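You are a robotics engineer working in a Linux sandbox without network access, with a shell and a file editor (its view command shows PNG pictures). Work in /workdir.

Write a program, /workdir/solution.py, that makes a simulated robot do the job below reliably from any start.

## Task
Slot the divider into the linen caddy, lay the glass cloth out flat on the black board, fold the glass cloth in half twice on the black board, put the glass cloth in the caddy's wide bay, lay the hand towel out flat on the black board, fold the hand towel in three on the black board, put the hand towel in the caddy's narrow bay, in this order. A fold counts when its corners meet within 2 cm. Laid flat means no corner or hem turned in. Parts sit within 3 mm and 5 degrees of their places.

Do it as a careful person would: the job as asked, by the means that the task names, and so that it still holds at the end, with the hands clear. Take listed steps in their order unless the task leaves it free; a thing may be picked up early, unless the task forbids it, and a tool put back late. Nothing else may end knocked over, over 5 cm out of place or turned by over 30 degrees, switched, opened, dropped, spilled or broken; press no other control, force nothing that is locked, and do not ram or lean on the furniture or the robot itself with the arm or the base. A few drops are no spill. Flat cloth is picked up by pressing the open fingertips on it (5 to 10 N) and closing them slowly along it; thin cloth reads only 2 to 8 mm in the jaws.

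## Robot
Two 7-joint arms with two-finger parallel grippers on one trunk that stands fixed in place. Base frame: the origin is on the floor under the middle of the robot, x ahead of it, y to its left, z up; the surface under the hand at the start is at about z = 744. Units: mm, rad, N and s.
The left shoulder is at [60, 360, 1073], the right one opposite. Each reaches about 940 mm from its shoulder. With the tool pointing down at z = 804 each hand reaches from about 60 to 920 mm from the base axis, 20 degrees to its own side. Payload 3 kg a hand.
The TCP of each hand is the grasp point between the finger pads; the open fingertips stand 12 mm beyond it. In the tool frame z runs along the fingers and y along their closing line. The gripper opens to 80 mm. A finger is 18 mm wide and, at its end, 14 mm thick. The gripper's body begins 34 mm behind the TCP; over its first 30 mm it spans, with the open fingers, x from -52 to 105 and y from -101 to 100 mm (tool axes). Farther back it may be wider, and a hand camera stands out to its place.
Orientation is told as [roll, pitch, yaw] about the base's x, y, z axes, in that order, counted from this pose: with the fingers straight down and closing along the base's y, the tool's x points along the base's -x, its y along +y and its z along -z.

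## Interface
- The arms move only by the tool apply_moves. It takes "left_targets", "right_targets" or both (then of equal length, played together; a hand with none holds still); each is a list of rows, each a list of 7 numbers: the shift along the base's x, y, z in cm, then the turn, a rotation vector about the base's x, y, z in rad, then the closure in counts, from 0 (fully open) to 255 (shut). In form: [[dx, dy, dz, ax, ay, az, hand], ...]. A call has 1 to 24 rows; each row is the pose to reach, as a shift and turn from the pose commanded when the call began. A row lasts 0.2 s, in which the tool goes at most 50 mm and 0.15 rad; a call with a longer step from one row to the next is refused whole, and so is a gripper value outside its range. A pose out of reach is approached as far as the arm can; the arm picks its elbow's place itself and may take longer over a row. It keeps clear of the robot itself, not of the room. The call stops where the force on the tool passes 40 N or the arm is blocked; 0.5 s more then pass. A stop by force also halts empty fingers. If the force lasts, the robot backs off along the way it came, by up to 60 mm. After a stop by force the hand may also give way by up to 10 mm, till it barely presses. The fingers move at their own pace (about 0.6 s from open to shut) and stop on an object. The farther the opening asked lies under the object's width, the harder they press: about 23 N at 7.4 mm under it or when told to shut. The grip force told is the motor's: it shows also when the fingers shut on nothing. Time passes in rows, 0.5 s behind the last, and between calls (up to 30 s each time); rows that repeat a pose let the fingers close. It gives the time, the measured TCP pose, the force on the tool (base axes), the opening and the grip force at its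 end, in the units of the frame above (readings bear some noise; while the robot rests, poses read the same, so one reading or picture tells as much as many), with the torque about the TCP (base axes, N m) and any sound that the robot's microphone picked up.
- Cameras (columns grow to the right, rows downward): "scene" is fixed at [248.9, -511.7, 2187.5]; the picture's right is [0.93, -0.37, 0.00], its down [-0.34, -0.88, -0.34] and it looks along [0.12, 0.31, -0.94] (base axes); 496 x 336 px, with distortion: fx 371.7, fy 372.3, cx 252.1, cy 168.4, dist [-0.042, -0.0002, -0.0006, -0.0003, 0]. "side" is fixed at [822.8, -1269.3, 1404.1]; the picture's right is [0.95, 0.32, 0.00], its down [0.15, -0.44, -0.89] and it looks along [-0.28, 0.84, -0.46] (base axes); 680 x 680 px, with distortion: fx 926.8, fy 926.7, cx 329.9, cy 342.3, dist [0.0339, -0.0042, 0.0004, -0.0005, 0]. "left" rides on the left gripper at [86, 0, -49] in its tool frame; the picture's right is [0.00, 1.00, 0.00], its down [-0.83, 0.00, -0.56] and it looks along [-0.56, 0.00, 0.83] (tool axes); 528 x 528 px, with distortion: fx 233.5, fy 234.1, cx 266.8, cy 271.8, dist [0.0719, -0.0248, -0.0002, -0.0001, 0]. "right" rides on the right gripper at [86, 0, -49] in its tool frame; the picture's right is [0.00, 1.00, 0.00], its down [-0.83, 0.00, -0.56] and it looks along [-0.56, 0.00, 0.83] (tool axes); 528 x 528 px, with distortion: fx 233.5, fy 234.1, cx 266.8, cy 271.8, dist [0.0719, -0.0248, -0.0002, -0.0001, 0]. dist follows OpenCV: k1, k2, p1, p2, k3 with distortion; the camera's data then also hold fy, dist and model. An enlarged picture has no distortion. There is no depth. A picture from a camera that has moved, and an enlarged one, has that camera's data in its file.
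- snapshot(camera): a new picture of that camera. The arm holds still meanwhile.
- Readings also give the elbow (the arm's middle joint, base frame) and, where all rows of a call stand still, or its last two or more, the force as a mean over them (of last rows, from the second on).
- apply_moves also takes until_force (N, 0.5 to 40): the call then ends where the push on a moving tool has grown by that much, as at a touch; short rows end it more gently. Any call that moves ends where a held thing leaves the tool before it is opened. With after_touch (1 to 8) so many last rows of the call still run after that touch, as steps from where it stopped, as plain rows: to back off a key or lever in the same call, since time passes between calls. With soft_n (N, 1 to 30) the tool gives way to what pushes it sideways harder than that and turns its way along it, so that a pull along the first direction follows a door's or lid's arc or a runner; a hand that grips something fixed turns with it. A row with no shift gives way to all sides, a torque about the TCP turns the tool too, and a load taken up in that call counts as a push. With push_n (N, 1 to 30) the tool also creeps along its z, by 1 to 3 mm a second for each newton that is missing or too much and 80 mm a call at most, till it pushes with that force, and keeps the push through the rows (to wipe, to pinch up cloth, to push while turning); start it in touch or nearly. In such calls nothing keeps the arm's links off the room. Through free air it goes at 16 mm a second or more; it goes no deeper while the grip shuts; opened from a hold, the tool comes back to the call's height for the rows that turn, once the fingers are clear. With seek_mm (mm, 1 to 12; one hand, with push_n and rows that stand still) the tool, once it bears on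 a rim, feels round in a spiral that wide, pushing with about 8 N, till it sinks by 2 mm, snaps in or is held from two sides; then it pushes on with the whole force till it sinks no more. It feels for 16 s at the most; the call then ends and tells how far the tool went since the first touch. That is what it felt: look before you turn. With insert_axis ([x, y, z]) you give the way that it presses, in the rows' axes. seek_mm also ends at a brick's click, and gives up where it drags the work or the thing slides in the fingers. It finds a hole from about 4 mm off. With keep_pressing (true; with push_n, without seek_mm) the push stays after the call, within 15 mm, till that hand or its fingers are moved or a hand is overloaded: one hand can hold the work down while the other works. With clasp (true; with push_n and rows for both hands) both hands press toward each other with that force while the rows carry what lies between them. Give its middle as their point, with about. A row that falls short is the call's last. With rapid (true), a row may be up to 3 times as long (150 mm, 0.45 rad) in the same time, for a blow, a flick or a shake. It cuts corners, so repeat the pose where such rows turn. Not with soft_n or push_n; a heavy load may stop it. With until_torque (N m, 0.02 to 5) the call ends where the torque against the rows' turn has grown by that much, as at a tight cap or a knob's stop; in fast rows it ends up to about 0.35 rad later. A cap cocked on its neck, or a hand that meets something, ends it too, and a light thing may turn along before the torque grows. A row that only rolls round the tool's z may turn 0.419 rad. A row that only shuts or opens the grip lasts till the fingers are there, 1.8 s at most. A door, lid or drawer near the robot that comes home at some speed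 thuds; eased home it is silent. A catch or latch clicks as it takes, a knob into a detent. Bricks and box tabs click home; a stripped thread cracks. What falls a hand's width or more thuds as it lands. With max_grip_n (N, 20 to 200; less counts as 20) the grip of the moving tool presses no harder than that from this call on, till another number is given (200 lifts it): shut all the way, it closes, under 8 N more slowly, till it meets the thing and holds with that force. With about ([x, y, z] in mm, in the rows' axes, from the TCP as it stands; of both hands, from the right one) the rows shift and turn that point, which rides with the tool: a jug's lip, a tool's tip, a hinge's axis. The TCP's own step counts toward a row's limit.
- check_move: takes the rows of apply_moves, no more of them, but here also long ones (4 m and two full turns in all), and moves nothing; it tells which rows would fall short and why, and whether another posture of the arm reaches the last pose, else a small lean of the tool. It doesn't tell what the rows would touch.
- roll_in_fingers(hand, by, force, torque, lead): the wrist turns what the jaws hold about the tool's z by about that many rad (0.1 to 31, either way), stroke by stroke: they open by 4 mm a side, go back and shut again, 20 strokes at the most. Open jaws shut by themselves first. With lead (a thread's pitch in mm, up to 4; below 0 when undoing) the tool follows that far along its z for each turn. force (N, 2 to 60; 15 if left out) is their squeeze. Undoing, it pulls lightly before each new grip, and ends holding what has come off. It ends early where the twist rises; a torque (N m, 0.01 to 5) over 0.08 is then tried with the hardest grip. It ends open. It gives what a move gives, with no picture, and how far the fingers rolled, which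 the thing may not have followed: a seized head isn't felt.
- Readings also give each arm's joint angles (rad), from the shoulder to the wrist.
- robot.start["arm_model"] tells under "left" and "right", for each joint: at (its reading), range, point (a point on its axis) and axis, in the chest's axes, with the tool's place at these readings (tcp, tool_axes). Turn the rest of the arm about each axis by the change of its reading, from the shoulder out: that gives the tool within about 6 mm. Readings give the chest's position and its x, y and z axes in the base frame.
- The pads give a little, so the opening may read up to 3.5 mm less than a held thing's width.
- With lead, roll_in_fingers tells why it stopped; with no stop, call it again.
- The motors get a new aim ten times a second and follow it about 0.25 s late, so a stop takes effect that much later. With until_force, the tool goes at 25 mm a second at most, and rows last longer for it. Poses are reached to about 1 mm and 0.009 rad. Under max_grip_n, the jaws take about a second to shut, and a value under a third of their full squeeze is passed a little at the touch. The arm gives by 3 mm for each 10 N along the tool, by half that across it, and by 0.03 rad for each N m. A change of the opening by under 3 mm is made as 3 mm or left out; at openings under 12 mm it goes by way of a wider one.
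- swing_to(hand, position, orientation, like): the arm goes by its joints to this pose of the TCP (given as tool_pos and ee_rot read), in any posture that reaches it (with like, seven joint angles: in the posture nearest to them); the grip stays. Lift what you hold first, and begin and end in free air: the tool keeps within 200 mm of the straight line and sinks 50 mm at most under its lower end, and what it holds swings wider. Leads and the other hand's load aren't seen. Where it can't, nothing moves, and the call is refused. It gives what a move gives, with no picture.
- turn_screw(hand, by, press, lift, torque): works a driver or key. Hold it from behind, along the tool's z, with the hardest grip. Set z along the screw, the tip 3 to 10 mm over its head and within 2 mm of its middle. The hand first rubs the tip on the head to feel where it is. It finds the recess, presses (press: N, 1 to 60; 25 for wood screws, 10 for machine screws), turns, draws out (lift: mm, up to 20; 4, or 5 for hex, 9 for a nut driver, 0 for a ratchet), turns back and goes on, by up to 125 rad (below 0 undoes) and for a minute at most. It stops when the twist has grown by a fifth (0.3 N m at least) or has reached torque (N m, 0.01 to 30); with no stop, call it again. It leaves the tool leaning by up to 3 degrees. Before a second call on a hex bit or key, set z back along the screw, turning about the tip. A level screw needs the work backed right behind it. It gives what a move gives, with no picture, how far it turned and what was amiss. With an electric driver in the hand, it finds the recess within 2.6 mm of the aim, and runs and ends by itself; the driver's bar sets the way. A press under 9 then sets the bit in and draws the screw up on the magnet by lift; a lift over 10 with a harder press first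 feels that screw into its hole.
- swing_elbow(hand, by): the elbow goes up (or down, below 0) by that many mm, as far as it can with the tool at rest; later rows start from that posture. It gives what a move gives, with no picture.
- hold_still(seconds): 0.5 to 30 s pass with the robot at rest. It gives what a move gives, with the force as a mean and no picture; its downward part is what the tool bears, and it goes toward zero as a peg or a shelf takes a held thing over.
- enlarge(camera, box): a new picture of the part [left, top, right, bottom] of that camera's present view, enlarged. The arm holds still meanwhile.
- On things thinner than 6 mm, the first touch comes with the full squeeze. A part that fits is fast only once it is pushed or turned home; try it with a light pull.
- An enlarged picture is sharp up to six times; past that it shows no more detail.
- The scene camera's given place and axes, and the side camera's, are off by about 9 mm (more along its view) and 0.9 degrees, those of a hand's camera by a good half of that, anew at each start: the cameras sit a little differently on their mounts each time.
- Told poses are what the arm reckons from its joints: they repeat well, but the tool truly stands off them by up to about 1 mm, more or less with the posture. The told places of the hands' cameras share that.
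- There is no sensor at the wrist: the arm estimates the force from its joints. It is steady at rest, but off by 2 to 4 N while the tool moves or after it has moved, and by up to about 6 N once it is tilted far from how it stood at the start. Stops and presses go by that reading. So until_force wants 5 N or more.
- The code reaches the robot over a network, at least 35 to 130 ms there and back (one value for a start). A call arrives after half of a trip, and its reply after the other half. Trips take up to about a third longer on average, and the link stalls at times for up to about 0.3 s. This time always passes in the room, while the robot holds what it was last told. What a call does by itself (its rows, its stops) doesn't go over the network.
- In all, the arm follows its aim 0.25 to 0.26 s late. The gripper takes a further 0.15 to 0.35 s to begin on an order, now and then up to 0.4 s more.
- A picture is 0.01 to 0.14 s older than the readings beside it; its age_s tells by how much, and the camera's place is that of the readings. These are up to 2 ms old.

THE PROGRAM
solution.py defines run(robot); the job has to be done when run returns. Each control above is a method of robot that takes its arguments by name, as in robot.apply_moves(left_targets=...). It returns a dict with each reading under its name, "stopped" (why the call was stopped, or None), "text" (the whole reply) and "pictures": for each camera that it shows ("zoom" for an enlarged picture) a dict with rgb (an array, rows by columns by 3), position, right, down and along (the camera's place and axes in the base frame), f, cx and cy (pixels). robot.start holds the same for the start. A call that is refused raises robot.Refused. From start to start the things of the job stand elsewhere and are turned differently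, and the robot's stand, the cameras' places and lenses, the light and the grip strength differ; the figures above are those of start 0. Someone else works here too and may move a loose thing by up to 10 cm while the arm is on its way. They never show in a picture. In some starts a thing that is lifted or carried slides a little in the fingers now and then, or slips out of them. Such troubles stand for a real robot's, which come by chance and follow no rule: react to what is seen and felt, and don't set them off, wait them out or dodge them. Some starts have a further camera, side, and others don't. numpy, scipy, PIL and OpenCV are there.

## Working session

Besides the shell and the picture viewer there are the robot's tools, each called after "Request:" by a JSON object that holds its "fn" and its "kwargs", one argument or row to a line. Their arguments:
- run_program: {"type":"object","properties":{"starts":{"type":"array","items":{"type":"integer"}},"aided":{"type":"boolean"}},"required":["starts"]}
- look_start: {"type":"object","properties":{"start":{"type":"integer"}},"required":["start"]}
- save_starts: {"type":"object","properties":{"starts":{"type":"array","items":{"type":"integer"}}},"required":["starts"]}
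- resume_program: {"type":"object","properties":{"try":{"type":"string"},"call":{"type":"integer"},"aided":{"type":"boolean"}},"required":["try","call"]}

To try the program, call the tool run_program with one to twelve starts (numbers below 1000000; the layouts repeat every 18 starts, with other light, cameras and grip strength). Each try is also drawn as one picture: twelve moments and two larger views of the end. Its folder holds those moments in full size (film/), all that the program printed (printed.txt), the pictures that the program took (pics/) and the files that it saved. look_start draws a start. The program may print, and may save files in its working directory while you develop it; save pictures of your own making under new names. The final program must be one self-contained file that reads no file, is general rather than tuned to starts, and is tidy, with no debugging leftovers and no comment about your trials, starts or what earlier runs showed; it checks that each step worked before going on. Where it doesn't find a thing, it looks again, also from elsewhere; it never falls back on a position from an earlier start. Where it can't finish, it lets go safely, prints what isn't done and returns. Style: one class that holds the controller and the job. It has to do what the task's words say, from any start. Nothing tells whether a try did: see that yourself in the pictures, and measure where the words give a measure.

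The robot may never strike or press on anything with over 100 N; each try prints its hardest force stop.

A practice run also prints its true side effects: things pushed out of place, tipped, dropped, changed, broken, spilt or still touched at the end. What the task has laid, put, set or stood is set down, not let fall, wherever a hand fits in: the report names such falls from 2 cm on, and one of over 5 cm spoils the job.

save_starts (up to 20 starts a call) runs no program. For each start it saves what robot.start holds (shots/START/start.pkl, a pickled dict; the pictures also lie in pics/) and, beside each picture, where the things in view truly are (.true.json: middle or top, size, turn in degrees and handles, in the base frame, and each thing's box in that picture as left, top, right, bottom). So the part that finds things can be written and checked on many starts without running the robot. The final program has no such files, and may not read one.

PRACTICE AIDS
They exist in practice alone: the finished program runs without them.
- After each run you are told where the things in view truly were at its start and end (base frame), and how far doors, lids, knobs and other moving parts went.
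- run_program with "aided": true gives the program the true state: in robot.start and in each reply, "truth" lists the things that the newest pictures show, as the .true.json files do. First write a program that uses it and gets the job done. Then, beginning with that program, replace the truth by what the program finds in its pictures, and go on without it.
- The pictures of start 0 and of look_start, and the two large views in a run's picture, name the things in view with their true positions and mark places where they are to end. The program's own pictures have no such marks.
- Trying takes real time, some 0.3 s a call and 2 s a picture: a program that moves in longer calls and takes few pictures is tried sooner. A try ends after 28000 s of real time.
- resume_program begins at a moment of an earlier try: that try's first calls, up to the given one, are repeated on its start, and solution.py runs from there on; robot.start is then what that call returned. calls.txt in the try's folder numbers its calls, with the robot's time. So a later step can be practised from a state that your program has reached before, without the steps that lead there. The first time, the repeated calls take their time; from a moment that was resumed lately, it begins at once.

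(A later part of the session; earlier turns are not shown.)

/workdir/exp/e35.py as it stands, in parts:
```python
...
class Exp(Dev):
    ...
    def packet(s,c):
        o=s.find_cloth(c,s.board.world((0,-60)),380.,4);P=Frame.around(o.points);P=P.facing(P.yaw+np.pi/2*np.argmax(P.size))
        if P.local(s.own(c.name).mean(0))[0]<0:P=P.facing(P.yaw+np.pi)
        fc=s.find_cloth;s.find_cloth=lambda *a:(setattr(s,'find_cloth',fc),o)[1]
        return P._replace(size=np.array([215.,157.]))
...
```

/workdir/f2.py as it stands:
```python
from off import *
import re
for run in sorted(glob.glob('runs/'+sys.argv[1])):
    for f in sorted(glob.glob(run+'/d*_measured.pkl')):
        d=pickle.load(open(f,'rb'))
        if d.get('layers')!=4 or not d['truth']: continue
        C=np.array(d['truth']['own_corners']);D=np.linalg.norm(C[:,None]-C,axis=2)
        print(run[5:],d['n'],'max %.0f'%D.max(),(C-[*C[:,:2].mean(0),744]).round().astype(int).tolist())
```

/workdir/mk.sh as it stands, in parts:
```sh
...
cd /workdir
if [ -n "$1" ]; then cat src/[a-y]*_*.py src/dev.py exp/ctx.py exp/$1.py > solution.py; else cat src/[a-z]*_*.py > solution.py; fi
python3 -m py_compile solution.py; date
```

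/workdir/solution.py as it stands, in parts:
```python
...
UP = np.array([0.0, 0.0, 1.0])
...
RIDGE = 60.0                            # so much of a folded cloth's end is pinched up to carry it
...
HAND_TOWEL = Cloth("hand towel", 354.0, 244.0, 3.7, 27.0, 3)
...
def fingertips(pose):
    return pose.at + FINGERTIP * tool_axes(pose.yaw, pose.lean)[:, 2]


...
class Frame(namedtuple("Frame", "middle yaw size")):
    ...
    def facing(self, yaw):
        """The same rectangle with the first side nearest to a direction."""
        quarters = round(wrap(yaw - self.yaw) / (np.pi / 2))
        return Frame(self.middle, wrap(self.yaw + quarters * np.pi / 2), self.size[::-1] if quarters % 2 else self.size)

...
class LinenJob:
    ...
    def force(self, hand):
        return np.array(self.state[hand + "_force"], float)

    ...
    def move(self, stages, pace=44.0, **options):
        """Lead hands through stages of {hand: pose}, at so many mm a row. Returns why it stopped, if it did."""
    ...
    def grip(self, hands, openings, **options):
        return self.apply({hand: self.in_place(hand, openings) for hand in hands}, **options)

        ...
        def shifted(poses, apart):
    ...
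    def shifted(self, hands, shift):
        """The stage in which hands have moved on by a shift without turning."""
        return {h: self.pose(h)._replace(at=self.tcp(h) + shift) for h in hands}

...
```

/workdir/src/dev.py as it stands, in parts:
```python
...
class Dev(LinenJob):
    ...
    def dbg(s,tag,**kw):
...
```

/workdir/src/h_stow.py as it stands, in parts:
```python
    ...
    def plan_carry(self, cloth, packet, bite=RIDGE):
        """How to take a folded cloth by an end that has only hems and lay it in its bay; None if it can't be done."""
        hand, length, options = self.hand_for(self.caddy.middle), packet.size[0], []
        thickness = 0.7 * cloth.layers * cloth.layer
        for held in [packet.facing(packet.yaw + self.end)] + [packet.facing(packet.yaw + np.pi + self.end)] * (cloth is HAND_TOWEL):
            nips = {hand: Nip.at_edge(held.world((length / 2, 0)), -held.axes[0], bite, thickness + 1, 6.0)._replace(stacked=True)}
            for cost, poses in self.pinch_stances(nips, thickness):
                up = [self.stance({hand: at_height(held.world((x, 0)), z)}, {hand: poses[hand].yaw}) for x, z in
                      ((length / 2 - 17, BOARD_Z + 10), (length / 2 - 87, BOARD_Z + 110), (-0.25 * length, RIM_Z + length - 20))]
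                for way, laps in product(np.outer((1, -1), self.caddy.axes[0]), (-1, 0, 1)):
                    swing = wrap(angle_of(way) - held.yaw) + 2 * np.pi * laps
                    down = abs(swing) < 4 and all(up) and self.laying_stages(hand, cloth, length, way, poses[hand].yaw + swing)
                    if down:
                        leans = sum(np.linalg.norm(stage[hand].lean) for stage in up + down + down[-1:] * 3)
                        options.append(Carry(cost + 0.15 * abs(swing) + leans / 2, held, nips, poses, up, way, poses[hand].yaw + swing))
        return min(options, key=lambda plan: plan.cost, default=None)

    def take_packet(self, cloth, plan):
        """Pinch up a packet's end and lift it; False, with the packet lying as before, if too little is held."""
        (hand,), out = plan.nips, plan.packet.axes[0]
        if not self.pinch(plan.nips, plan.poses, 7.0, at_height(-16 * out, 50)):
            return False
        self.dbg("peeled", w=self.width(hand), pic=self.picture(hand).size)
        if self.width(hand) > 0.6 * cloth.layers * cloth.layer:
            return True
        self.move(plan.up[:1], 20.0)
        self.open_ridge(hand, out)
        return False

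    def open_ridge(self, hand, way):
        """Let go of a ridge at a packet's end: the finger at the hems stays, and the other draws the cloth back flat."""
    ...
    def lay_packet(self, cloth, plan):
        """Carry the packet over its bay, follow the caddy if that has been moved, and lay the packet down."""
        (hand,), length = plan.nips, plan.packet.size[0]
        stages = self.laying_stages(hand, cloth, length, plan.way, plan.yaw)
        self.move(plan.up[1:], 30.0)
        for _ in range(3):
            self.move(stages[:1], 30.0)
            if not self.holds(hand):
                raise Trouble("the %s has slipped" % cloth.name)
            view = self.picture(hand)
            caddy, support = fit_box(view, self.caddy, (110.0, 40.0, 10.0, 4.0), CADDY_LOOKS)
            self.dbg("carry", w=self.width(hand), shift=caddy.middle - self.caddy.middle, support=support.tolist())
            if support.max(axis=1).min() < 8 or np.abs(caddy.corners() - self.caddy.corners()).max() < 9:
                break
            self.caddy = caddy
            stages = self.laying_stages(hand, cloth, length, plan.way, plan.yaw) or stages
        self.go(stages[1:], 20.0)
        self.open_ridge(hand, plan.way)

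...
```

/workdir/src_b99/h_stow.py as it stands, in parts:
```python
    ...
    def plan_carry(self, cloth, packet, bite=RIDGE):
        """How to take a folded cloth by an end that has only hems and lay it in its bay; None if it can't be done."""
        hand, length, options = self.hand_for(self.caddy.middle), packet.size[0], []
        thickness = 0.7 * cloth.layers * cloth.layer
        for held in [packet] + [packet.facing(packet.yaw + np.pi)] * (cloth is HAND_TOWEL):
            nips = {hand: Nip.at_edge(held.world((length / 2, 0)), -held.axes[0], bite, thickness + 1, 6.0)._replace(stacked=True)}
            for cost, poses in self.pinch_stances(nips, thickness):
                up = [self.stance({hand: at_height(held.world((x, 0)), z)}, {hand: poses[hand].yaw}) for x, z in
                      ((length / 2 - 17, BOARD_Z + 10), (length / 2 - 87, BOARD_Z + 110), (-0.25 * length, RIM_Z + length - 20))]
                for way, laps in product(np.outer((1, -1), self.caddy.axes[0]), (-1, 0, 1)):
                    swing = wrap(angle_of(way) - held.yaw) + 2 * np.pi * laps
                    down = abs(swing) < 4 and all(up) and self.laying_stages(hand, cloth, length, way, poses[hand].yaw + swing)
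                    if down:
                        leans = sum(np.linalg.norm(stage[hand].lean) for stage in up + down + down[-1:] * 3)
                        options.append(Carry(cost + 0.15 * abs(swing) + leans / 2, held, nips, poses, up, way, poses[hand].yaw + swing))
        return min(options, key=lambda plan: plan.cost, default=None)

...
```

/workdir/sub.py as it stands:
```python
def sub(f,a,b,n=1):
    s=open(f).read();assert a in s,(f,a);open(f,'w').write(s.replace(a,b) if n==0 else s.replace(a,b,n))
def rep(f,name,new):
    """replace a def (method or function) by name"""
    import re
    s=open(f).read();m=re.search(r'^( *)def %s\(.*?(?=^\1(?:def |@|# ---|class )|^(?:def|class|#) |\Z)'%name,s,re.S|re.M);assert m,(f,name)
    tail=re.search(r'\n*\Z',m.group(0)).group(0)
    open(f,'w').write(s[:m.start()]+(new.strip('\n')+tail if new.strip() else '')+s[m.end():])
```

```bash
cd /workdir && cat > /tmp/p.py <<'E'
from sub import *
sub('src/h_stow.py','for held in [packet.facing(packet.yaw + self.end)] + [packet.facing(packet.yaw + np.pi + self.end)] * (cloth is HAND_TOWEL):','for held in [packet] + [packet.facing(packet.yaw + np.pi)] * (cloth is HAND_TOWEL):')
rep('src/h_stow.py','open_ridge','''    def open_ridge(self, hand):
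        """Let go of a ridge at a packet's end; the fingers bear on the cloth as they part, which draws it flat."""
        self.grip([hand], [0.0] * 4, push_n=4.0)
        pose, width = self.pose(hand), self.width(hand)
        self.dbg("carry", z=fingertips(pose)[2], f=self.force(hand))
        stages = [{hand: pose._replace(at=pose.at - 0.5 * UP, opening=min(width + gap, 80.0))} for gap in np.linspace(10, RIDGE, 7)]
        self.move(stages[:1] * 2)
        self.move(stages[1:])
        self.dbg("carry", z=fingertips(pose)[2], f=self.force(hand))
        self.move([self.shifted([hand], 100 * UP)])
''')
sub('src/h_stow.py','self.open_ridge(hand, out)','self.open_ridge(hand)')
sub('src/h_stow.py','self.open_ridge(hand, plan.way)','self.open_ridge(hand)')
sub('src/dev.py','end=0.;','')
E
PYTHONPATH=. python3 /tmp/p.py; timeout 120 python3 t14.py | awk '{print substr($0,1,4), substr($0,length($0)-60)}' | tail -32; ./mk.sh e21; python3 /tmp/undef.py solution.py
```

```text
  g  [ 53 -32]-0.07 gap47 lean[0.12 0.12] carry 0.2 carry 0.2 3.7s
  h  0 [-13   0]-3.09 gap95 lean[0.1 0.1] carry 0.2 carry 0.2 0.6s
(675 (675, -22)
  g  -119   29]3.02 gap47 lean[0.12 0.12] carry 0.2 carry 0.2 3.5s
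  h   0.8 [-1  2]0.05 gap95 lean[0.1 0.1] carry 0.2 carry 0.2 0.7s
(625 (625, -272)
  g  .1 [ 0 66]0.17 gap47 lean[0.18 0.18] carry 0.2 carry 0.2 4.9s
  h  [-72  -8]-2.69 gap56 lean[0.13 0.13] carry 0.2 carry 0.2 2.4s
(525 (525, -222)
  g  3 [53 76]-0.02 gap47 lean[0.12 0.12] carry 0.2 carry 0.2 4.9s
  h  0 [-13  29]-3.09 gap71 lean[0.1 0.1] carry 0.2 carry 0.2 1.3s
(575 (575, -22)
  g   [-86  44]2.49 gap47 lean[0.12 0.12] carry 0.1 carry 0.1 4.2s
  h  0 [-13   0]-3.09 gap95 lean[0.1 0.1] carry 0.2 carry 0.2 0.8s
(625 (625, 28)
  g  [ -3 -35]-0.12 gap47 lean[0.12 0.12] carry 0.2 carry 0.2 3.6s
  h  0 [-43 -10]-3.09 gap95 lean[0.1 0.1] carry 0.2 carry 0.2 0.7s
(575 (575, -322)
  g  -113   79]3.12 gap52 lean[0.22 0.08] carry 0.2 carry 0.2 4.5s
  h  [-74  -5]-2.74 gap53 lean[0.13 0.13] carry 0.2 carry 0.2 2.0s
(525 (525, -72)
  g   [-51  44]2.49 gap47 lean[0.12 0.12] carry 0.1 carry 0.1 4.6s
  h  0 [-13   0]-3.09 gap93 lean[0.1 0.1] carry 0.2 carry 0.2 0.9s
(525 (525, -372)
  g  .9 [53 78]0.03 gap40 lean[0.18 0.18] carry 0.2 carry 0.2 4.9s
  h  [-74  -5]-2.74 gap47 lean[0.13 0.13] carry 0.2 carry 0.2 2.9s
(625 (625, -222)
  g  -124   74]3.07 gap52 lean[0.15 0.12] carry 0.2 carry 0.2 4.9s
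  h  .2 [-41  60]0.05 gap86 lean[0.1 0.1] carry 0.2 carry 0.2 1.3s
(525 (525, -272)
  g   [-63  79]3.12 gap47 lean[0.12 0.12] carry 0.2 carry 0.2 5.2s
  h  [-102   35]-3.04 gap60 lean[0.1 0.1] carry 0.2 carry 0.2 1.7s
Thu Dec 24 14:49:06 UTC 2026
self.?  {'_replace', 'closing', 'flipcost', 'yaw', 'leeway', 'at', 'tries', 'goals', 'rounds'}
unused {'json', 'jaws', 'VAR', 'restore', '__getattr__'}
```

Request:
{"fn": "run_program", "kwargs": {
  "starts": [91,92,94,97,99,100,101,102,103,104,105,106],
  "aided": true
}}

```text
start 91: the program ran to its end; ended at 911 s after 472 calls; force stops 2, the hardest at 40 N; side effects: linen glass cloth is still touched; picture: runs/101_start91/film.png
truly, at the start (base frame, mm): divider middle [819.0, -449.0, 766.0], turned -4.0 degrees; glass cloth middle [584.0, 359.0, 769.0], its own corners [[599.0, 344.0, 741.0], [591.0, 248.0, 748.0], [627.0, 354.0, 741.0], [517.0, 497.0, 741.0]], 17% lying open; black board top [675.0, -22.0, 744.0], turned -90.0 degrees; caddy's wide bay top [580.0, -536.0, 746.0], turned -90.0 degrees; hand towel middle [802.0, 304.0, 761.0], its own corners [[829.0, 296.0, 743.0], [851.0, 204.0, 771.0], [877.0, 267.0, 758.0], [822.0, 449.0, 749.0]], 32% lying open; caddy's narrow bay top [580.0, -351.0, 746.0], turned -90.0 degrees; linen caddy middle [580.0, -455.0, 767.0], turned -90.0 degrees
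truly, at the end (base frame, mm): divider middle [581.0, -432.0, 772.0], turned -90.0 degrees; glass cloth middle [662.0, -40.0, 745.0], its own corners [[868.0, -209.0, 745.0], [879.0, 105.0, 745.0], [455.0, 113.0, 765.0], [464.0, -175.0, 749.0]], 98% lying open; black board top [675.0, -22.0, 744.0], turned -90.0 degrees; caddy's wide bay top [580.0, -536.0, 746.0], turned -90.0 degrees; hand towel middle [802.0, 304.0, 761.0], its own corners [[829.0, 296.0, 743.0], [851.0, 204.0, 771.0], [878.0, 267.0, 758.0], [822.0, 449.0, 749.0]], 32% lying open; caddy's narrow bay top [580.0, -351.0, 746.0], turned -90.0 degrees; linen caddy middle [580.0, -455.0, 767.0], turned -90.0 degrees

start 92: the program ran to its end; ended at 778 s after 483 calls; force stops 2, the hardest at 51 N; side effects: none; picture: runs/101_start92/film.png
truly, at the start (base frame, mm): divider middle [679.0, -410.0, 766.0], turned 25.0 degrees; glass cloth middle [446.0, 412.0, 773.0], its own corners [[464.0, 392.0, 746.0], [438.0, 306.0, 741.0], [524.0, 419.0, 741.0], [400.0, 519.0, 741.0]], 14% lying open; black board top [525.0, 28.0, 744.0], turned -90.0 degrees; caddy's wide bay top [430.0, -486.0, 746.0], turned -90.0 degrees; hand towel middle [696.0, 413.0, 762.0], its own corners [[724.0, 406.0, 743.0], [745.0, 326.0, 776.0], [770.0, 378.0, 763.0], [723.0, 534.0, 746.0]], 29% lying open; caddy's narrow bay top [430.0, -301.0, 746.0], turned -90.0 degrees; linen caddy middle [430.0, -405.0, 767.0], turned -90.0 degrees
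truly, at the end (base frame, mm): divider middle [441.0, -382.0, 772.0], turned 86.0 degrees; glass cloth middle [470.0, -485.0, 754.0], its own corners [[539.0, -548.0, 747.0], [469.0, -497.0, 752.0], [572.0, -535.0, 767.0], [554.0, -549.0, 747.0]], 24% lying open; black board top [525.0, 28.0, 744.0], turned -90.0 degrees; caddy's wide bay top [433.0, -487.0, 746.0], turned -94.0 degrees; hand towel middle [449.0, -306.0, 757.0], its own corners [[584.0, -270.0, 761.0], [340.0, -238.0, 776.0], [327.0, -304.0, 754.0], [557.0, -364.0, 756.0]], 35% lying open; caddy's narrow bay top [445.0, -302.0, 746.0], turned -94.0 degrees; linen caddy middle [439.0, -406.0, 767.0], turned -94.0 degrees

start 94: the program ran to its end; ended at 646 s after 454 calls; force stops 4, the hardest at 44 N; side effects: none; picture: runs/101_start94/film.png
truly, at the start (base frame, mm): divider middle [677.0, -632.0, 766.0], turned -24.0 degrees; glass cloth middle [413.0, 121.0, 767.0], its own corners [[418.0, 93.0, 745.0], [396.0, 17.0, 745.0], [463.0, 130.0, 741.0], [436.0, 281.0, 741.0]], 20% lying open; black board top [525.0, -222.0, 744.0], turned -90.0 degrees; caddy's wide bay top [430.0, -736.0, 746.0], turned -90.0 degrees; hand towel middle [635.0, 142.0, 761.0], its own corners [[659.0, 127.0, 743.0], [646.0, 34.0, 772.0], [691.0, 70.0, 756.0], [705.0, 257.0, 749.0]], 30% lying open; caddy's narrow bay top [430.0, -551.0, 746.0], turned -90.0 degrees; linen caddy middle [430.0, -655.0, 767.0], turned -90.0 degrees
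truly, at the end (base frame, mm): divider middle [429.0, -631.0, 772.0], turned -90.0 degrees; glass cloth middle [401.0, -733.0, 753.0], its own corners [[312.0, -797.0, 747.0], [323.0, -809.0, 747.0], [316.0, -807.0, 753.0], [324.0, -800.0, 751.0]], 23% lying open; black board top [525.0, -222.0, 744.0], turned -90.0 degrees; caddy's wide bay top [429.0, -735.0, 746.0], turned -90.0 degrees; hand towel middle [635.0, 142.0, 760.0], its own corners [[659.0, 127.0, 743.0], [627.0, 29.0, 754.0], [693.0, 65.0, 757.0], [705.0, 257.0, 749.0]], 31% lying open; caddy's narrow bay top [429.0, -550.0, 746.0], turned -90.0 degrees; linen caddy middle [429.0, -654.0, 767.0], turned -90.0 degrees
Stopped because the glass cloth has been tried 3 times. Not done: lay the glass cloth out flat; fold the glass cloth in half twice; put the glass cloth in the wide bay; lay the hand towel out flat; fold the hand towel in three; put the hand towel in the narrow bay.

start 97: the program ran to its end; ended at 601 s after 368 calls; force stops 0; side effects: none; picture: runs/101_start97/film.png
truly, at the start (base frame, mm): divider middle [768.0, -356.0, 766.0], turned 17.0 degrees; glass cloth middle [519.0, 450.0, 771.0], its own corners [[531.0, 431.0, 741.0], [533.0, 340.0, 766.0], [580.0, 434.0, 741.0], [463.0, 534.0, 741.0]], 14% lying open; black board top [625.0, 28.0, 744.0], turned -90.0 degrees; caddy's wide bay top [530.0, -486.0, 746.0], turned -90.0 degrees; hand towel middle [798.0, 383.0, 759.0], its own corners [[817.0, 364.0, 743.0], [797.0, 275.0, 770.0], [845.0, 293.0, 744.0], [868.0, 515.0, 749.0]], 34% lying open; caddy's narrow bay top [530.0, -301.0, 746.0], turned -90.0 degrees; linen caddy middle [530.0, -405.0, 767.0], turned -90.0 degrees
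truly, at the end (base frame, mm): divider middle [534.0, -382.0, 772.0], turned -90.0 degrees; glass cloth middle [503.0, -488.0, 752.0], its own corners [[415.0, -424.0, 748.0], [401.0, -400.0, 763.0], [401.0, -422.0, 766.0], [404.0, -423.0, 747.0]], 27% lying open; black board top [625.0, 28.0, 744.0], turned -90.0 degrees; caddy's wide bay top [533.0, -486.0, 746.0], turned -90.0 degrees; hand towel middle [539.0, -303.0, 755.0], its own corners [[670.0, -269.0, 757.0], [426.0, -248.0, 754.0], [409.0, -344.0, 763.0], [653.0, -364.0, 767.0]], 36% lying open; caddy's narrow bay top [534.0, -301.0, 746.0], turned -90.0 degrees; linen caddy middle [533.0, -405.0, 767.0], turned -90.0 degrees

start 99: the program ran to its end; ended at 603 s after 420 calls; force stops 5, the hardest at 40 N; side effects: none; picture: runs/101_start99/film.png
truly, at the start (base frame, mm): divider middle [741.0, -730.0, 766.0], turned 18.0 degrees; glass cloth middle [471.0, 39.0, 774.0], its own corners [[492.0, 18.0, 741.0], [493.0, -75.0, 757.0], [534.0, 0.0, 755.0], [405.0, 177.0, 741.0]], 16% lying open; black board top [575.0, -322.0, 744.0], turned -90.0 degrees; caddy's wide bay top [480.0, -836.0, 746.0], turned -90.0 degrees; hand towel middle [689.0, 57.0, 761.0], its own corners [[715.0, 52.0, 743.0], [744.0, -43.0, 765.0], [772.0, 33.0, 761.0], [710.0, 181.0, 746.0]], 31% lying open; caddy's narrow bay top [480.0, -651.0, 746.0], turned -90.0 degrees; linen caddy middle [480.0, -755.0, 767.0], turned -90.0 degrees
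truly, at the end (base frame, mm): divider middle [484.0, -732.0, 772.0], turned 90.0 degrees; glass cloth middle [493.0, -831.0, 753.0], its own corners [[396.0, -901.0, 747.0], [409.0, -925.0, 750.0], [394.0, -901.0, 747.0], [405.0, -896.0, 748.0]], 26% lying open; black board top [575.0, -322.0, 744.0], turned -90.0 degrees; caddy's wide bay top [482.0, -836.0, 746.0], turned -90.0 degrees; hand towel middle [689.0, 57.0, 761.0], its own corners [[715.0, 52.0, 743.0], [749.0, -46.0, 763.0], [772.0, 34.0, 762.0], [710.0, 181.0, 746.0]], 31% lying open; caddy's narrow bay top [483.0, -651.0, 746.0], turned -90.0 degrees; linen caddy middle [483.0, -755.0, 767.0], turned -90.0 degrees
Stopped because the glass cloth has been tried 3 times. Not done: lay the glass cloth out flat; fold the glass cloth in half twice; put the glass cloth in the wide bay; lay the hand towel out flat; fold the hand towel in three; put the hand towel in the narrow bay.

start 100: the program ran to its end; ended at 955 s after 597 calls; force stops 4, the hardest at 40 N; side effects: none; picture: runs/101_start100/film.png
truly, at the start (base frame, mm): divider middle [689.0, -471.0, 766.0], turned 0.0 degrees; glass cloth middle [434.0, 329.0, 771.0], its own corners [[458.0, 302.0, 741.0], [445.0, 220.0, 763.0], [493.0, 317.0, 741.0], [393.0, 435.0, 741.0]], 13% lying open; black board top [525.0, -72.0, 744.0], turned -90.0 degrees; caddy's wide bay top [430.0, -586.0, 746.0], turned -90.0 degrees; hand towel middle [696.0, 296.0, 757.0], its own corners [[728.0, 293.0, 743.0], [760.0, 194.0, 759.0], [804.0, 276.0, 756.0], [662.0, 448.0, 748.0]], 36% lying open; caddy's narrow bay top [430.0, -401.0, 746.0], turned -90.0 degrees; linen caddy middle [430.0, -505.0, 767.0], turned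 -90.0 degrees
truly, at the end (base frame, mm): divider middle [431.0, -483.0, 772.0], turned -90.0 degrees; glass cloth middle [546.0, -79.0, 746.0], its own corners [[766.0, -227.0, 745.0], [755.0, 80.0, 745.0], [324.0, 66.0, 751.0], [361.0, -211.0, 769.0]], 97% lying open; black board top [525.0, -72.0, 744.0], turned -90.0 degrees; caddy's wide bay top [430.0, -587.0, 746.0], turned -90.0 degrees; hand towel middle [696.0, 296.0, 757.0], its own corners [[728.0, 293.0, 743.0], [760.0, 194.0, 759.0], [804.0, 276.0, 756.0], [662.0, 448.0, 748.0]], 36% lying open; caddy's narrow bay top [431.0, -402.0, 746.0], turned -90.0 degrees; linen caddy middle [430.0, -506.0, 767.0], turned -90.0 degrees

start 101: the program ran to its end; ended at 866 s after 484 calls; force stops 6, the hardest at 40 N; side effects: none; picture: runs/101_start101/film.png
truly, at the start (base frame, mm): divider middle [748.0, -721.0, 766.0], turned 17.0 degrees; glass cloth middle [508.0, 114.0, 769.0], its own corners [[512.0, 101.0, 741.0], [471.0, 10.0, 741.0], [546.0, 84.0, 741.0], [510.0, 274.0, 741.0]], 17% lying open; black board top [625.0, -272.0, 744.0], turned -90.0 degrees; caddy's wide bay top [530.0, -786.0, 746.0], turned -90.0 degrees; hand towel middle [790.0, 130.0, 760.0], its own corners [[820.0, 116.0, 743.0], [784.0, 12.0, 748.0], [844.0, 64.0, 765.0], [846.0, 263.0, 749.0]], 33% lying open; caddy's narrow bay top [530.0, -601.0, 746.0], turned -90.0 degrees; linen caddy middle [530.0, -705.0, 767.0], turned -90.0 degrees
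truly, at the end (base frame, mm): divider middle [531.0, -681.0, 772.0], turned 90.0 degrees; glass cloth middle [501.0, -782.0, 751.0], its own corners [[401.0, -855.0, 757.0], [417.0, -835.0, 747.0], [399.0, -852.0, 747.0], [401.0, -858.0, 757.0]], 25% lying open; black board top [625.0, -272.0, 744.0], turned -90.0 degrees; caddy's wide bay top [530.0, -785.0, 746.0], turned -90.0 degrees; hand towel middle [477.0, -44.0, 754.0], its own corners [[550.0, -57.0, 748.0], [466.0, -179.0, 748.0], [532.0, 20.0, 743.0], [501.0, 156.0, 753.0]], 47% lying open; caddy's narrow bay top [531.0, -600.0, 746.0], turned -90.0 degrees; linen caddy middle [530.0, -704.0, 767.0], turned -90.0 degrees

start 102: the program ran to its end; ended at 779 s after 463 calls; force stops 0; side effects: none; picture: runs/101_start102/film.png
truly, at the start (base frame, mm): divider middle [705.0, -406.0, 766.0], turned 17.0 degrees; glass cloth middle [414.0, 381.0, 768.0], its own corners [[434.0, 350.0, 741.0], [419.0, 260.0, 760.0], [463.0, 356.0, 748.0], [398.0, 530.0, 742.0]], 15% lying open; black board top [575.0, -22.0, 744.0], turned -90.0 degrees; caddy's wide bay top [480.0, -536.0, 746.0], turned -90.0 degrees; hand towel middle [704.0, 357.0, 762.0], its own corners [[733.0, 353.0, 743.0], [758.0, 263.0, 772.0], [783.0, 341.0, 761.0], [714.0, 493.0, 748.0]], 32% lying open; caddy's narrow bay top [480.0, -351.0, 746.0], turned -90.0 degrees; linen caddy middle [480.0, -455.0, 767.0], turned -90.0 degrees
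truly, at the end (base frame, mm): divider middle [479.0, -432.0, 772.0], turned -90.0 degrees; glass cloth middle [507.0, -533.0, 751.0], its own corners [[600.0, -612.0, 762.0], [601.0, -609.0, 747.0], [600.0, -611.0, 748.0], [596.0, -617.0, 750.0]], 25% lying open; black board top [575.0, -22.0, 744.0], turned -90.0 degrees; caddy's wide bay top [479.0, -536.0, 746.0], turned -90.0 degrees; hand towel middle [480.0, -359.0, 756.0], its own corners [[362.0, -292.0, 764.0], [604.0, -313.0, 765.0], [596.0, -420.0, 769.0], [361.0, -391.0, 757.0]], 34% lying open; caddy's narrow bay top [478.0, -351.0, 746.0], turned -90.0 degrees; linen caddy middle [479.0, -455.0, 767.0], turned -90.0 degrees

start 103: the program ran to its end; ended at 194 s after 134 calls; force stops 0; side effects: none; picture: runs/101_start103/film.png
truly, at the start (base frame, mm): divider middle [717.0, -423.0, 766.0], turned -5.0 degrees; glass cloth middle [501.0, 411.0, 766.0], its own corners [[510.0, 368.0, 743.0], [467.0, 310.0, 745.0], [572.0, 381.0, 741.0], [553.0, 565.0, 741.0]], 16% lying open; black board top [625.0, 28.0, 744.0], turned -90.0 degrees; caddy's wide bay top [530.0, -486.0, 746.0], turned -90.0 degrees; hand towel middle [792.0, 446.0, 762.0], its own corners [[819.0, 441.0, 743.0], [852.0, 359.0, 777.0], [871.0, 434.0, 757.0], [811.0, 569.0, 745.0]], 30% lying open; caddy's narrow bay top [530.0, -301.0, 746.0], turned -90.0 degrees; linen caddy middle [530.0, -405.0, 767.0], turned -90.0 degrees
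truly, at the end (base frame, mm): divider middle [717.0, -423.0, 766.0], turned -5.0 degrees; glass cloth middle [501.0, 411.0, 766.0], its own corners [[510.0, 368.0, 743.0], [467.0, 310.0, 745.0], [572.0, 381.0, 741.0], [553.0, 565.0, 741.0]], 16% lying open; black board top [625.0, 28.0, 744.0], turned -90.0 degrees; caddy's wide bay top [530.0, -486.0, 746.0], turned -90.0 degrees; hand towel middle [792.0, 446.0, 762.0], its own corners [[819.0, 441.0, 743.0], [852.0, 359.0, 777.0], [871.0, 434.0, 757.0], [811.0, 569.0, 745.0]], 30% lying open; caddy's narrow bay top [530.0, -301.0, 746.0], turned -90.0 degrees; linen caddy middle [530.0, -405.0, 767.0], turned -90.0 degrees
Stopped because the divider would not go into its slot. Not done: slot the divider into the caddy; lay the glass cloth out flat; fold the glass cloth in half twice; put the glass cloth in the wide bay; lay the hand towel out flat; fold the hand towel in three; put the hand towel in the narrow bay.

start 104: the program ran to its end; ended at 724 s after 458 calls; force stops 3, the hardest at 40 N; side effects: none; picture: runs/101_start104/film.png
truly, at the start (base frame, mm): divider middle [633.0, -755.0, 766.0], turned -12.0 degrees; glass cloth middle [349.0, 2.0, 770.0], its own corners [[364.0, -18.0, 741.0], [325.0, -104.0, 746.0], [396.0, -36.0, 748.0], [324.0, 135.0, 741.0]], 14% lying open; black board top [525.0, -372.0, 744.0], turned -90.0 degrees; caddy's wide bay top [430.0, -886.0, 746.0], turned -90.0 degrees; hand towel middle [681.0, 52.0, 761.0], its own corners [[706.0, 40.0, 743.0], [715.0, -52.0, 774.0], [757.0, 6.0, 755.0], [732.0, 156.0, 743.0]], 29% lying open; caddy's narrow bay top [430.0, -701.0, 746.0], turned -90.0 degrees; linen caddy middle [430.0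, -805.0, 767.0], turned -90.0 degrees
truly, at the end (base frame, mm): divider middle [422.0, -783.0, 772.0], turned 91.0 degrees; glass cloth middle [399.0, -894.0, 754.0], its own corners [[299.0, -823.0, 747.0], [310.0, -818.0, 764.0], [307.0, -826.0, 761.0], [313.0, -819.0, 747.0]], 24% lying open; black board top [525.0, -372.0, 744.0], turned -90.0 degrees; caddy's wide bay top [422.0, -887.0, 746.0], turned -89.0 degrees; hand towel middle [681.0, 52.0, 761.0], its own corners [[706.0, 40.0, 743.0], [715.0, -52.0, 774.0], [757.0, 6.0, 755.0], [732.0, 156.0, 743.0]], 29% lying open; caddy's narrow bay top [421.0, -702.0, 746.0], turned -89.0 degrees; linen caddy middle [422.0, -806.0, 767.0], turned -89.0 degrees
Stopped because the glass cloth has been tried 3 times. Not done: lay the glass cloth out flat; fold the glass cloth in half twice; put the glass cloth in the wide bay; lay the hand towel out flat; fold the hand towel in three; put the hand towel in the narrow bay.

start 105: the program ran to its end; ended at 872 s after 592 calls; force stops 3, the hardest at 40 N; side effects: none; picture: runs/101_start105/film.png
truly, at the start (base frame, mm): divider middle [804.0, -633.0, 766.0], turned -20.0 degrees; glass cloth middle [531.0, 175.0, 768.0], its own corners [[547.0, 149.0, 741.0], [544.0, 69.0, 761.0], [598.0, 175.0, 741.0], [450.0, 273.0, 741.0]], 14% lying open; black board top [625.0, -222.0, 744.0], turned -90.0 degrees; caddy's wide bay top [530.0, -736.0, 746.0], turned -90.0 degrees; hand towel middle [808.0, 130.0, 761.0], its own corners [[830.0, 113.0, 743.0], [801.0, 19.0, 768.0], [858.0, 46.0, 752.0], [887.0, 229.0, 749.0]], 30% lying open; caddy's narrow bay top [530.0, -551.0, 746.0], turned -90.0 degrees
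truly, at the end (base frame, mm): divider middle [531.0, -631.0, 772.0], turned -90.0 degrees; glass cloth middle [504.0, -738.0, 752.0], its own corners [[389.0, -701.0, 760.0], [425.0, -643.0, 747.0], [414.0, -648.0, 747.0], [416.0, -641.0, 752.0]], 27% lying open; black board top [625.0, -222.0, 744.0], turned -90.0 degrees; caddy's wide bay top [530.0, -735.0, 746.0], turned -90.0 degrees; hand towel middle [807.0, 129.0, 761.0], its own corners [[830.0, 113.0, 743.0], [806.0, 16.0, 769.0], [859.0, 46.0, 752.0], [887.0, 229.0, 749.0]], 30% lying open; caddy's narrow bay top [530.0, -550.0, 746.0], turned -90.0 degrees; linen caddy middle [530.0, -654.0, 767.0], turned -90.0 degrees

start 106: the program ran to its end; ended at 830 s after 467 calls; force stops 3, the hardest at 54 N; side effects: none; picture: runs/101_start106/film.png
truly, at the start (base frame, mm): divider middle [708.0, -669.0, 766.0], turned -3.0 degrees; glass cloth middle [409.0, 72.0, 764.0], its own corners [[424.0, 48.0, 741.0], [439.0, -32.0, 768.0], [468.0, 49.0, 741.0], [388.0, 166.0, 741.0]], 14% lying open; black board top [525.0, -272.0, 744.0], turned -90.0 degrees; caddy's wide bay top [430.0, -786.0, 746.0], turned -90.0 degrees; hand towel middle [669.0, 137.0, 760.0], its own corners [[690.0, 123.0, 743.0], [689.0, 28.0, 772.0], [748.0, 72.0, 748.0], [715.0, 274.0, 749.0]], 32% lying open; caddy's narrow bay top [430.0, -601.0, 746.0], turned -90.0 degrees; linen caddy middle [430.0, -705.0, 767.0], turned -90.0 degrees
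truly, at the end (base frame, mm): divider middle [433.0, -681.0, 772.0], turned -90.0 degrees; glass cloth middle [401.0, -790.0, 752.0], its own corners [[317.0, -711.0, 749.0], [317.0, -717.0, 748.0], [300.0, -724.0, 755.0], [312.0, -711.0, 747.0]], 25% lying open; black board top [525.0, -272.0, 744.0], turned -90.0 degrees; caddy's wide bay top [432.0, -785.0, 746.0], turned -90.0 degrees; hand towel middle [417.0, -607.0, 756.0], its own corners [[534.0, -548.0, 766.0], [297.0, -557.0, 764.0], [308.0, -648.0, 770.0], [541.0, -642.0, 758.0]], 34% lying open; caddy's narrow bay top [433.0, -600.0, 746.0], turned -90.0 degrees; linen caddy middle [432.0, -704.0, 767.0], turned -90.0 degrees
```

```bash
cd /workdir; ls runs | tail -3; python3 f4.py '101*'; python3 f2.py '101*' | cut -c1-200; grep -h -c TROUBLE runs/101*/log.txt | tr '\n' ' '; grep "TROUBLE\|REFUSED\|EXC" runs/101*/log.txt | cut -c10-150
```

```text
101_start94
101_start97
101_start99
101_100 | low 161 top 183 sum 344 e  22 z  1 16 | low 201 top 218 sum 418 e  17 z  1  4 | prof [217. 215. 215. 213. 195.]
101_101 | low 215 top 216 sum 432 e   1 z  1  1 | low 197 top 217 sum 414 e  20 z  1 12 | prof [218. 216. 216. 215. 218.]
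101_102 | low 215 top 220 sum 435 e   5 z  1  7 | low 217 top 219 sum 436 e   1 z  1  4 | prof [218. 216. 216. 216. 218.]
101_104 | low 206 top 218 sum 423 e  12 z  1  3 | low 207 top 218 sum 424 e  11 z  7  1 | prof [219. 219. 218. 215. 218.]
101_105 | low 209 top 219 sum 428 e   9 z  2 12 | low 200 top 219 sum 419 e  19 z  3  3 | prof [220. 217. 214. 214. 218.]
101_106 | low 214 top 216 sum 430 e   3 z  1 14 | low 215 top 222 sum 437 e   7 z  1  5 | prof [221. 220. 218. 217. 217.]
101_92 | low 203 top 211 sum 414 e   8 z  1  2 | low 202 top 217 sum 420 e  15 z  1  1 | prof [211. 215. 217. 220. 219.]
101_94 | low 214 top 214 sum 428 e  -1 z  2 13 | low 212 top 215 sum 427 e   3 z  5 13 | prof [216. 216. 217. 217. 216.]
101_97 | low 203 top 206 sum 409 e   2 z  1  2 | low 214 top 220 sum 434 e   7 z  1  1 | prof [205. 212. 217. 218. 219.]
101_99 | low 218 top 216 sum 434 e  -2 z  1 10 | low 215 top 219 sum 434 e   4 z  7 10 | prof [216. 215. 215. 216. 219.]
101_start100 240 max 137 [[-5, -26, 31], [9, 50, 1], [10, 56, 12], [-13, -80, 1]]
101_start101 449 max 31 [[-4, -1, 19], [13, -10, 1], [-2, 10, 8], [-7, 1, 22]]
101_start102 260 max 20 [[-5, 0, 19], [3, 0, 1], [1, 2, 2], [2, -1, 9]]
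101_start104 384 max 44 [[-30, -1, 1], [6, 1, 13], [12, -1, 10], [12, 0, 1]]
101_start105 575 max 21 [[5, 0, 11], [-4, 12, 1], [3, -7, 2], [-3, -6, 11]]
101_start106 256 max 23 [[0, -1, 2], [2, 3, 2], [-8, 4, 17], [6, -6, 1]]
101_start92 294 max 26 [[0, -1, 1], [-10, -10, 7], [12, -1, 14], [-2, 13, 2]]
101_start92 312 max 30 [[-11, -3, 1], [-2, -6, 9], [16, -1, 14], [-4, 9, 1]]
101_start94 329 max 13 [[-2, -5, 4], [4, 0, 3], [2, 2, 13], [-4, 3, 1]]
101_start97 186 max 26 [[6, 7, 2], [-13, -7, 14], [6, -1, 10], [0, 2, 1]]
101_start99 298 max 25 [[3, 6, 4], [-12, -8, 13], [2, 1, 5], [8, 2, 2]]
1 1 0 0 2 1 0 1 0 3 0 3 start100/log.txt:[120 195|570] UNTWIST REFUSED
start100/log.txt:[230 346|1024] UNTWIST REFUSED
start100/log.txt:[240 360|1083] TROUBLE the glass cloth isn't folded true
start100/log.txt:[595 955|2602] EXC Traceback (most recent call last):
start101/log.txt:[297 560|1636] TROUBLE the glass cloth would not lie flat
start101/log.txt:[484 866|2603] EXC Traceback (most recent call last):
start104/log.txt:[372 633|1738] UNTWIST REFUSED
start104/log.txt:[404 692|1969] TROUBLE the glass cloth doesn't lie folded in its bay
start104/log.txt:[456 722|2044] TROUBLE the glass cloth would not lie flat
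start105/log.txt:[411 591|1719] TROUBLE the glass cloth would not lie flat
start105/log.txt:[592 872|2604] EXC Traceback (most recent call last):
start106/log.txt:[324 580|1834] UNTWIST REFUSED
start106/log.txt:[466 830|2600] EXC Traceback (most recent call last):
start91/log.txt:[298 579|1639] TROUBLE the glass cloth would not lie flat
start91/log.txt:[472 911|2609] EXC Traceback (most recent call last):
start94/log.txt:[349 588|1712] TROUBLE the glass cloth doesn't lie folded in its bay
start94/log.txt:[401 616|1781] TROUBLE the glass cloth would not lie flat
start94/log.txt:[453 644|1851] TROUBLE the glass cloth would not lie flat
start99/log.txt:[130 234|709] UNTWIST REFUSED
start99/log.txt:[318 550|1696] TROUBLE the glass cloth doesn't lie folded in its bay
start99/log.txt:[368 575|1761] TROUBLE the glass cloth would not lie flat
start99/log.txt:[418 601|1827] TROUBLE the glass cloth would not lie flat
```

```bash
cd /workdir && cp -r src src_b101 && ls runs | tail -15 && wc -l src/*.py && cat mk.sh
```

```text
099_start88
099_start89
100_start69
101_start100
101_start101
101_start102
101_start103
101_start104
101_start105
101_start106
101_start91
101_start92
101_start94
101_start97
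101_start99
   178 src/a_head.py
   310 src/b1_view.py
   180 src/b2_cloth.py
   279 src/c_motion.py
   131 src/d_look.py
   166 src/d_z_divider.py
    72 src/dev.py
   189 src/e_pinch.py
   291 src/f_spread.py
   191 src/g_fold.py
   105 src/h_stow.py
    50 src/i_job.py
     4 src/z_run.py
  2146 total
#!/bin/bash
# mk.sh exp  -> dev build ; mk.sh -> final
cd /workdir
if [ -n "$1" ]; then cat src/[a-y]*_*.py src/dev.py exp/ctx.py exp/$1.py > solution.py; else cat src/[a-z]*_*.py > solution.py; fi
python3 -m py_compile solution.py; date
```

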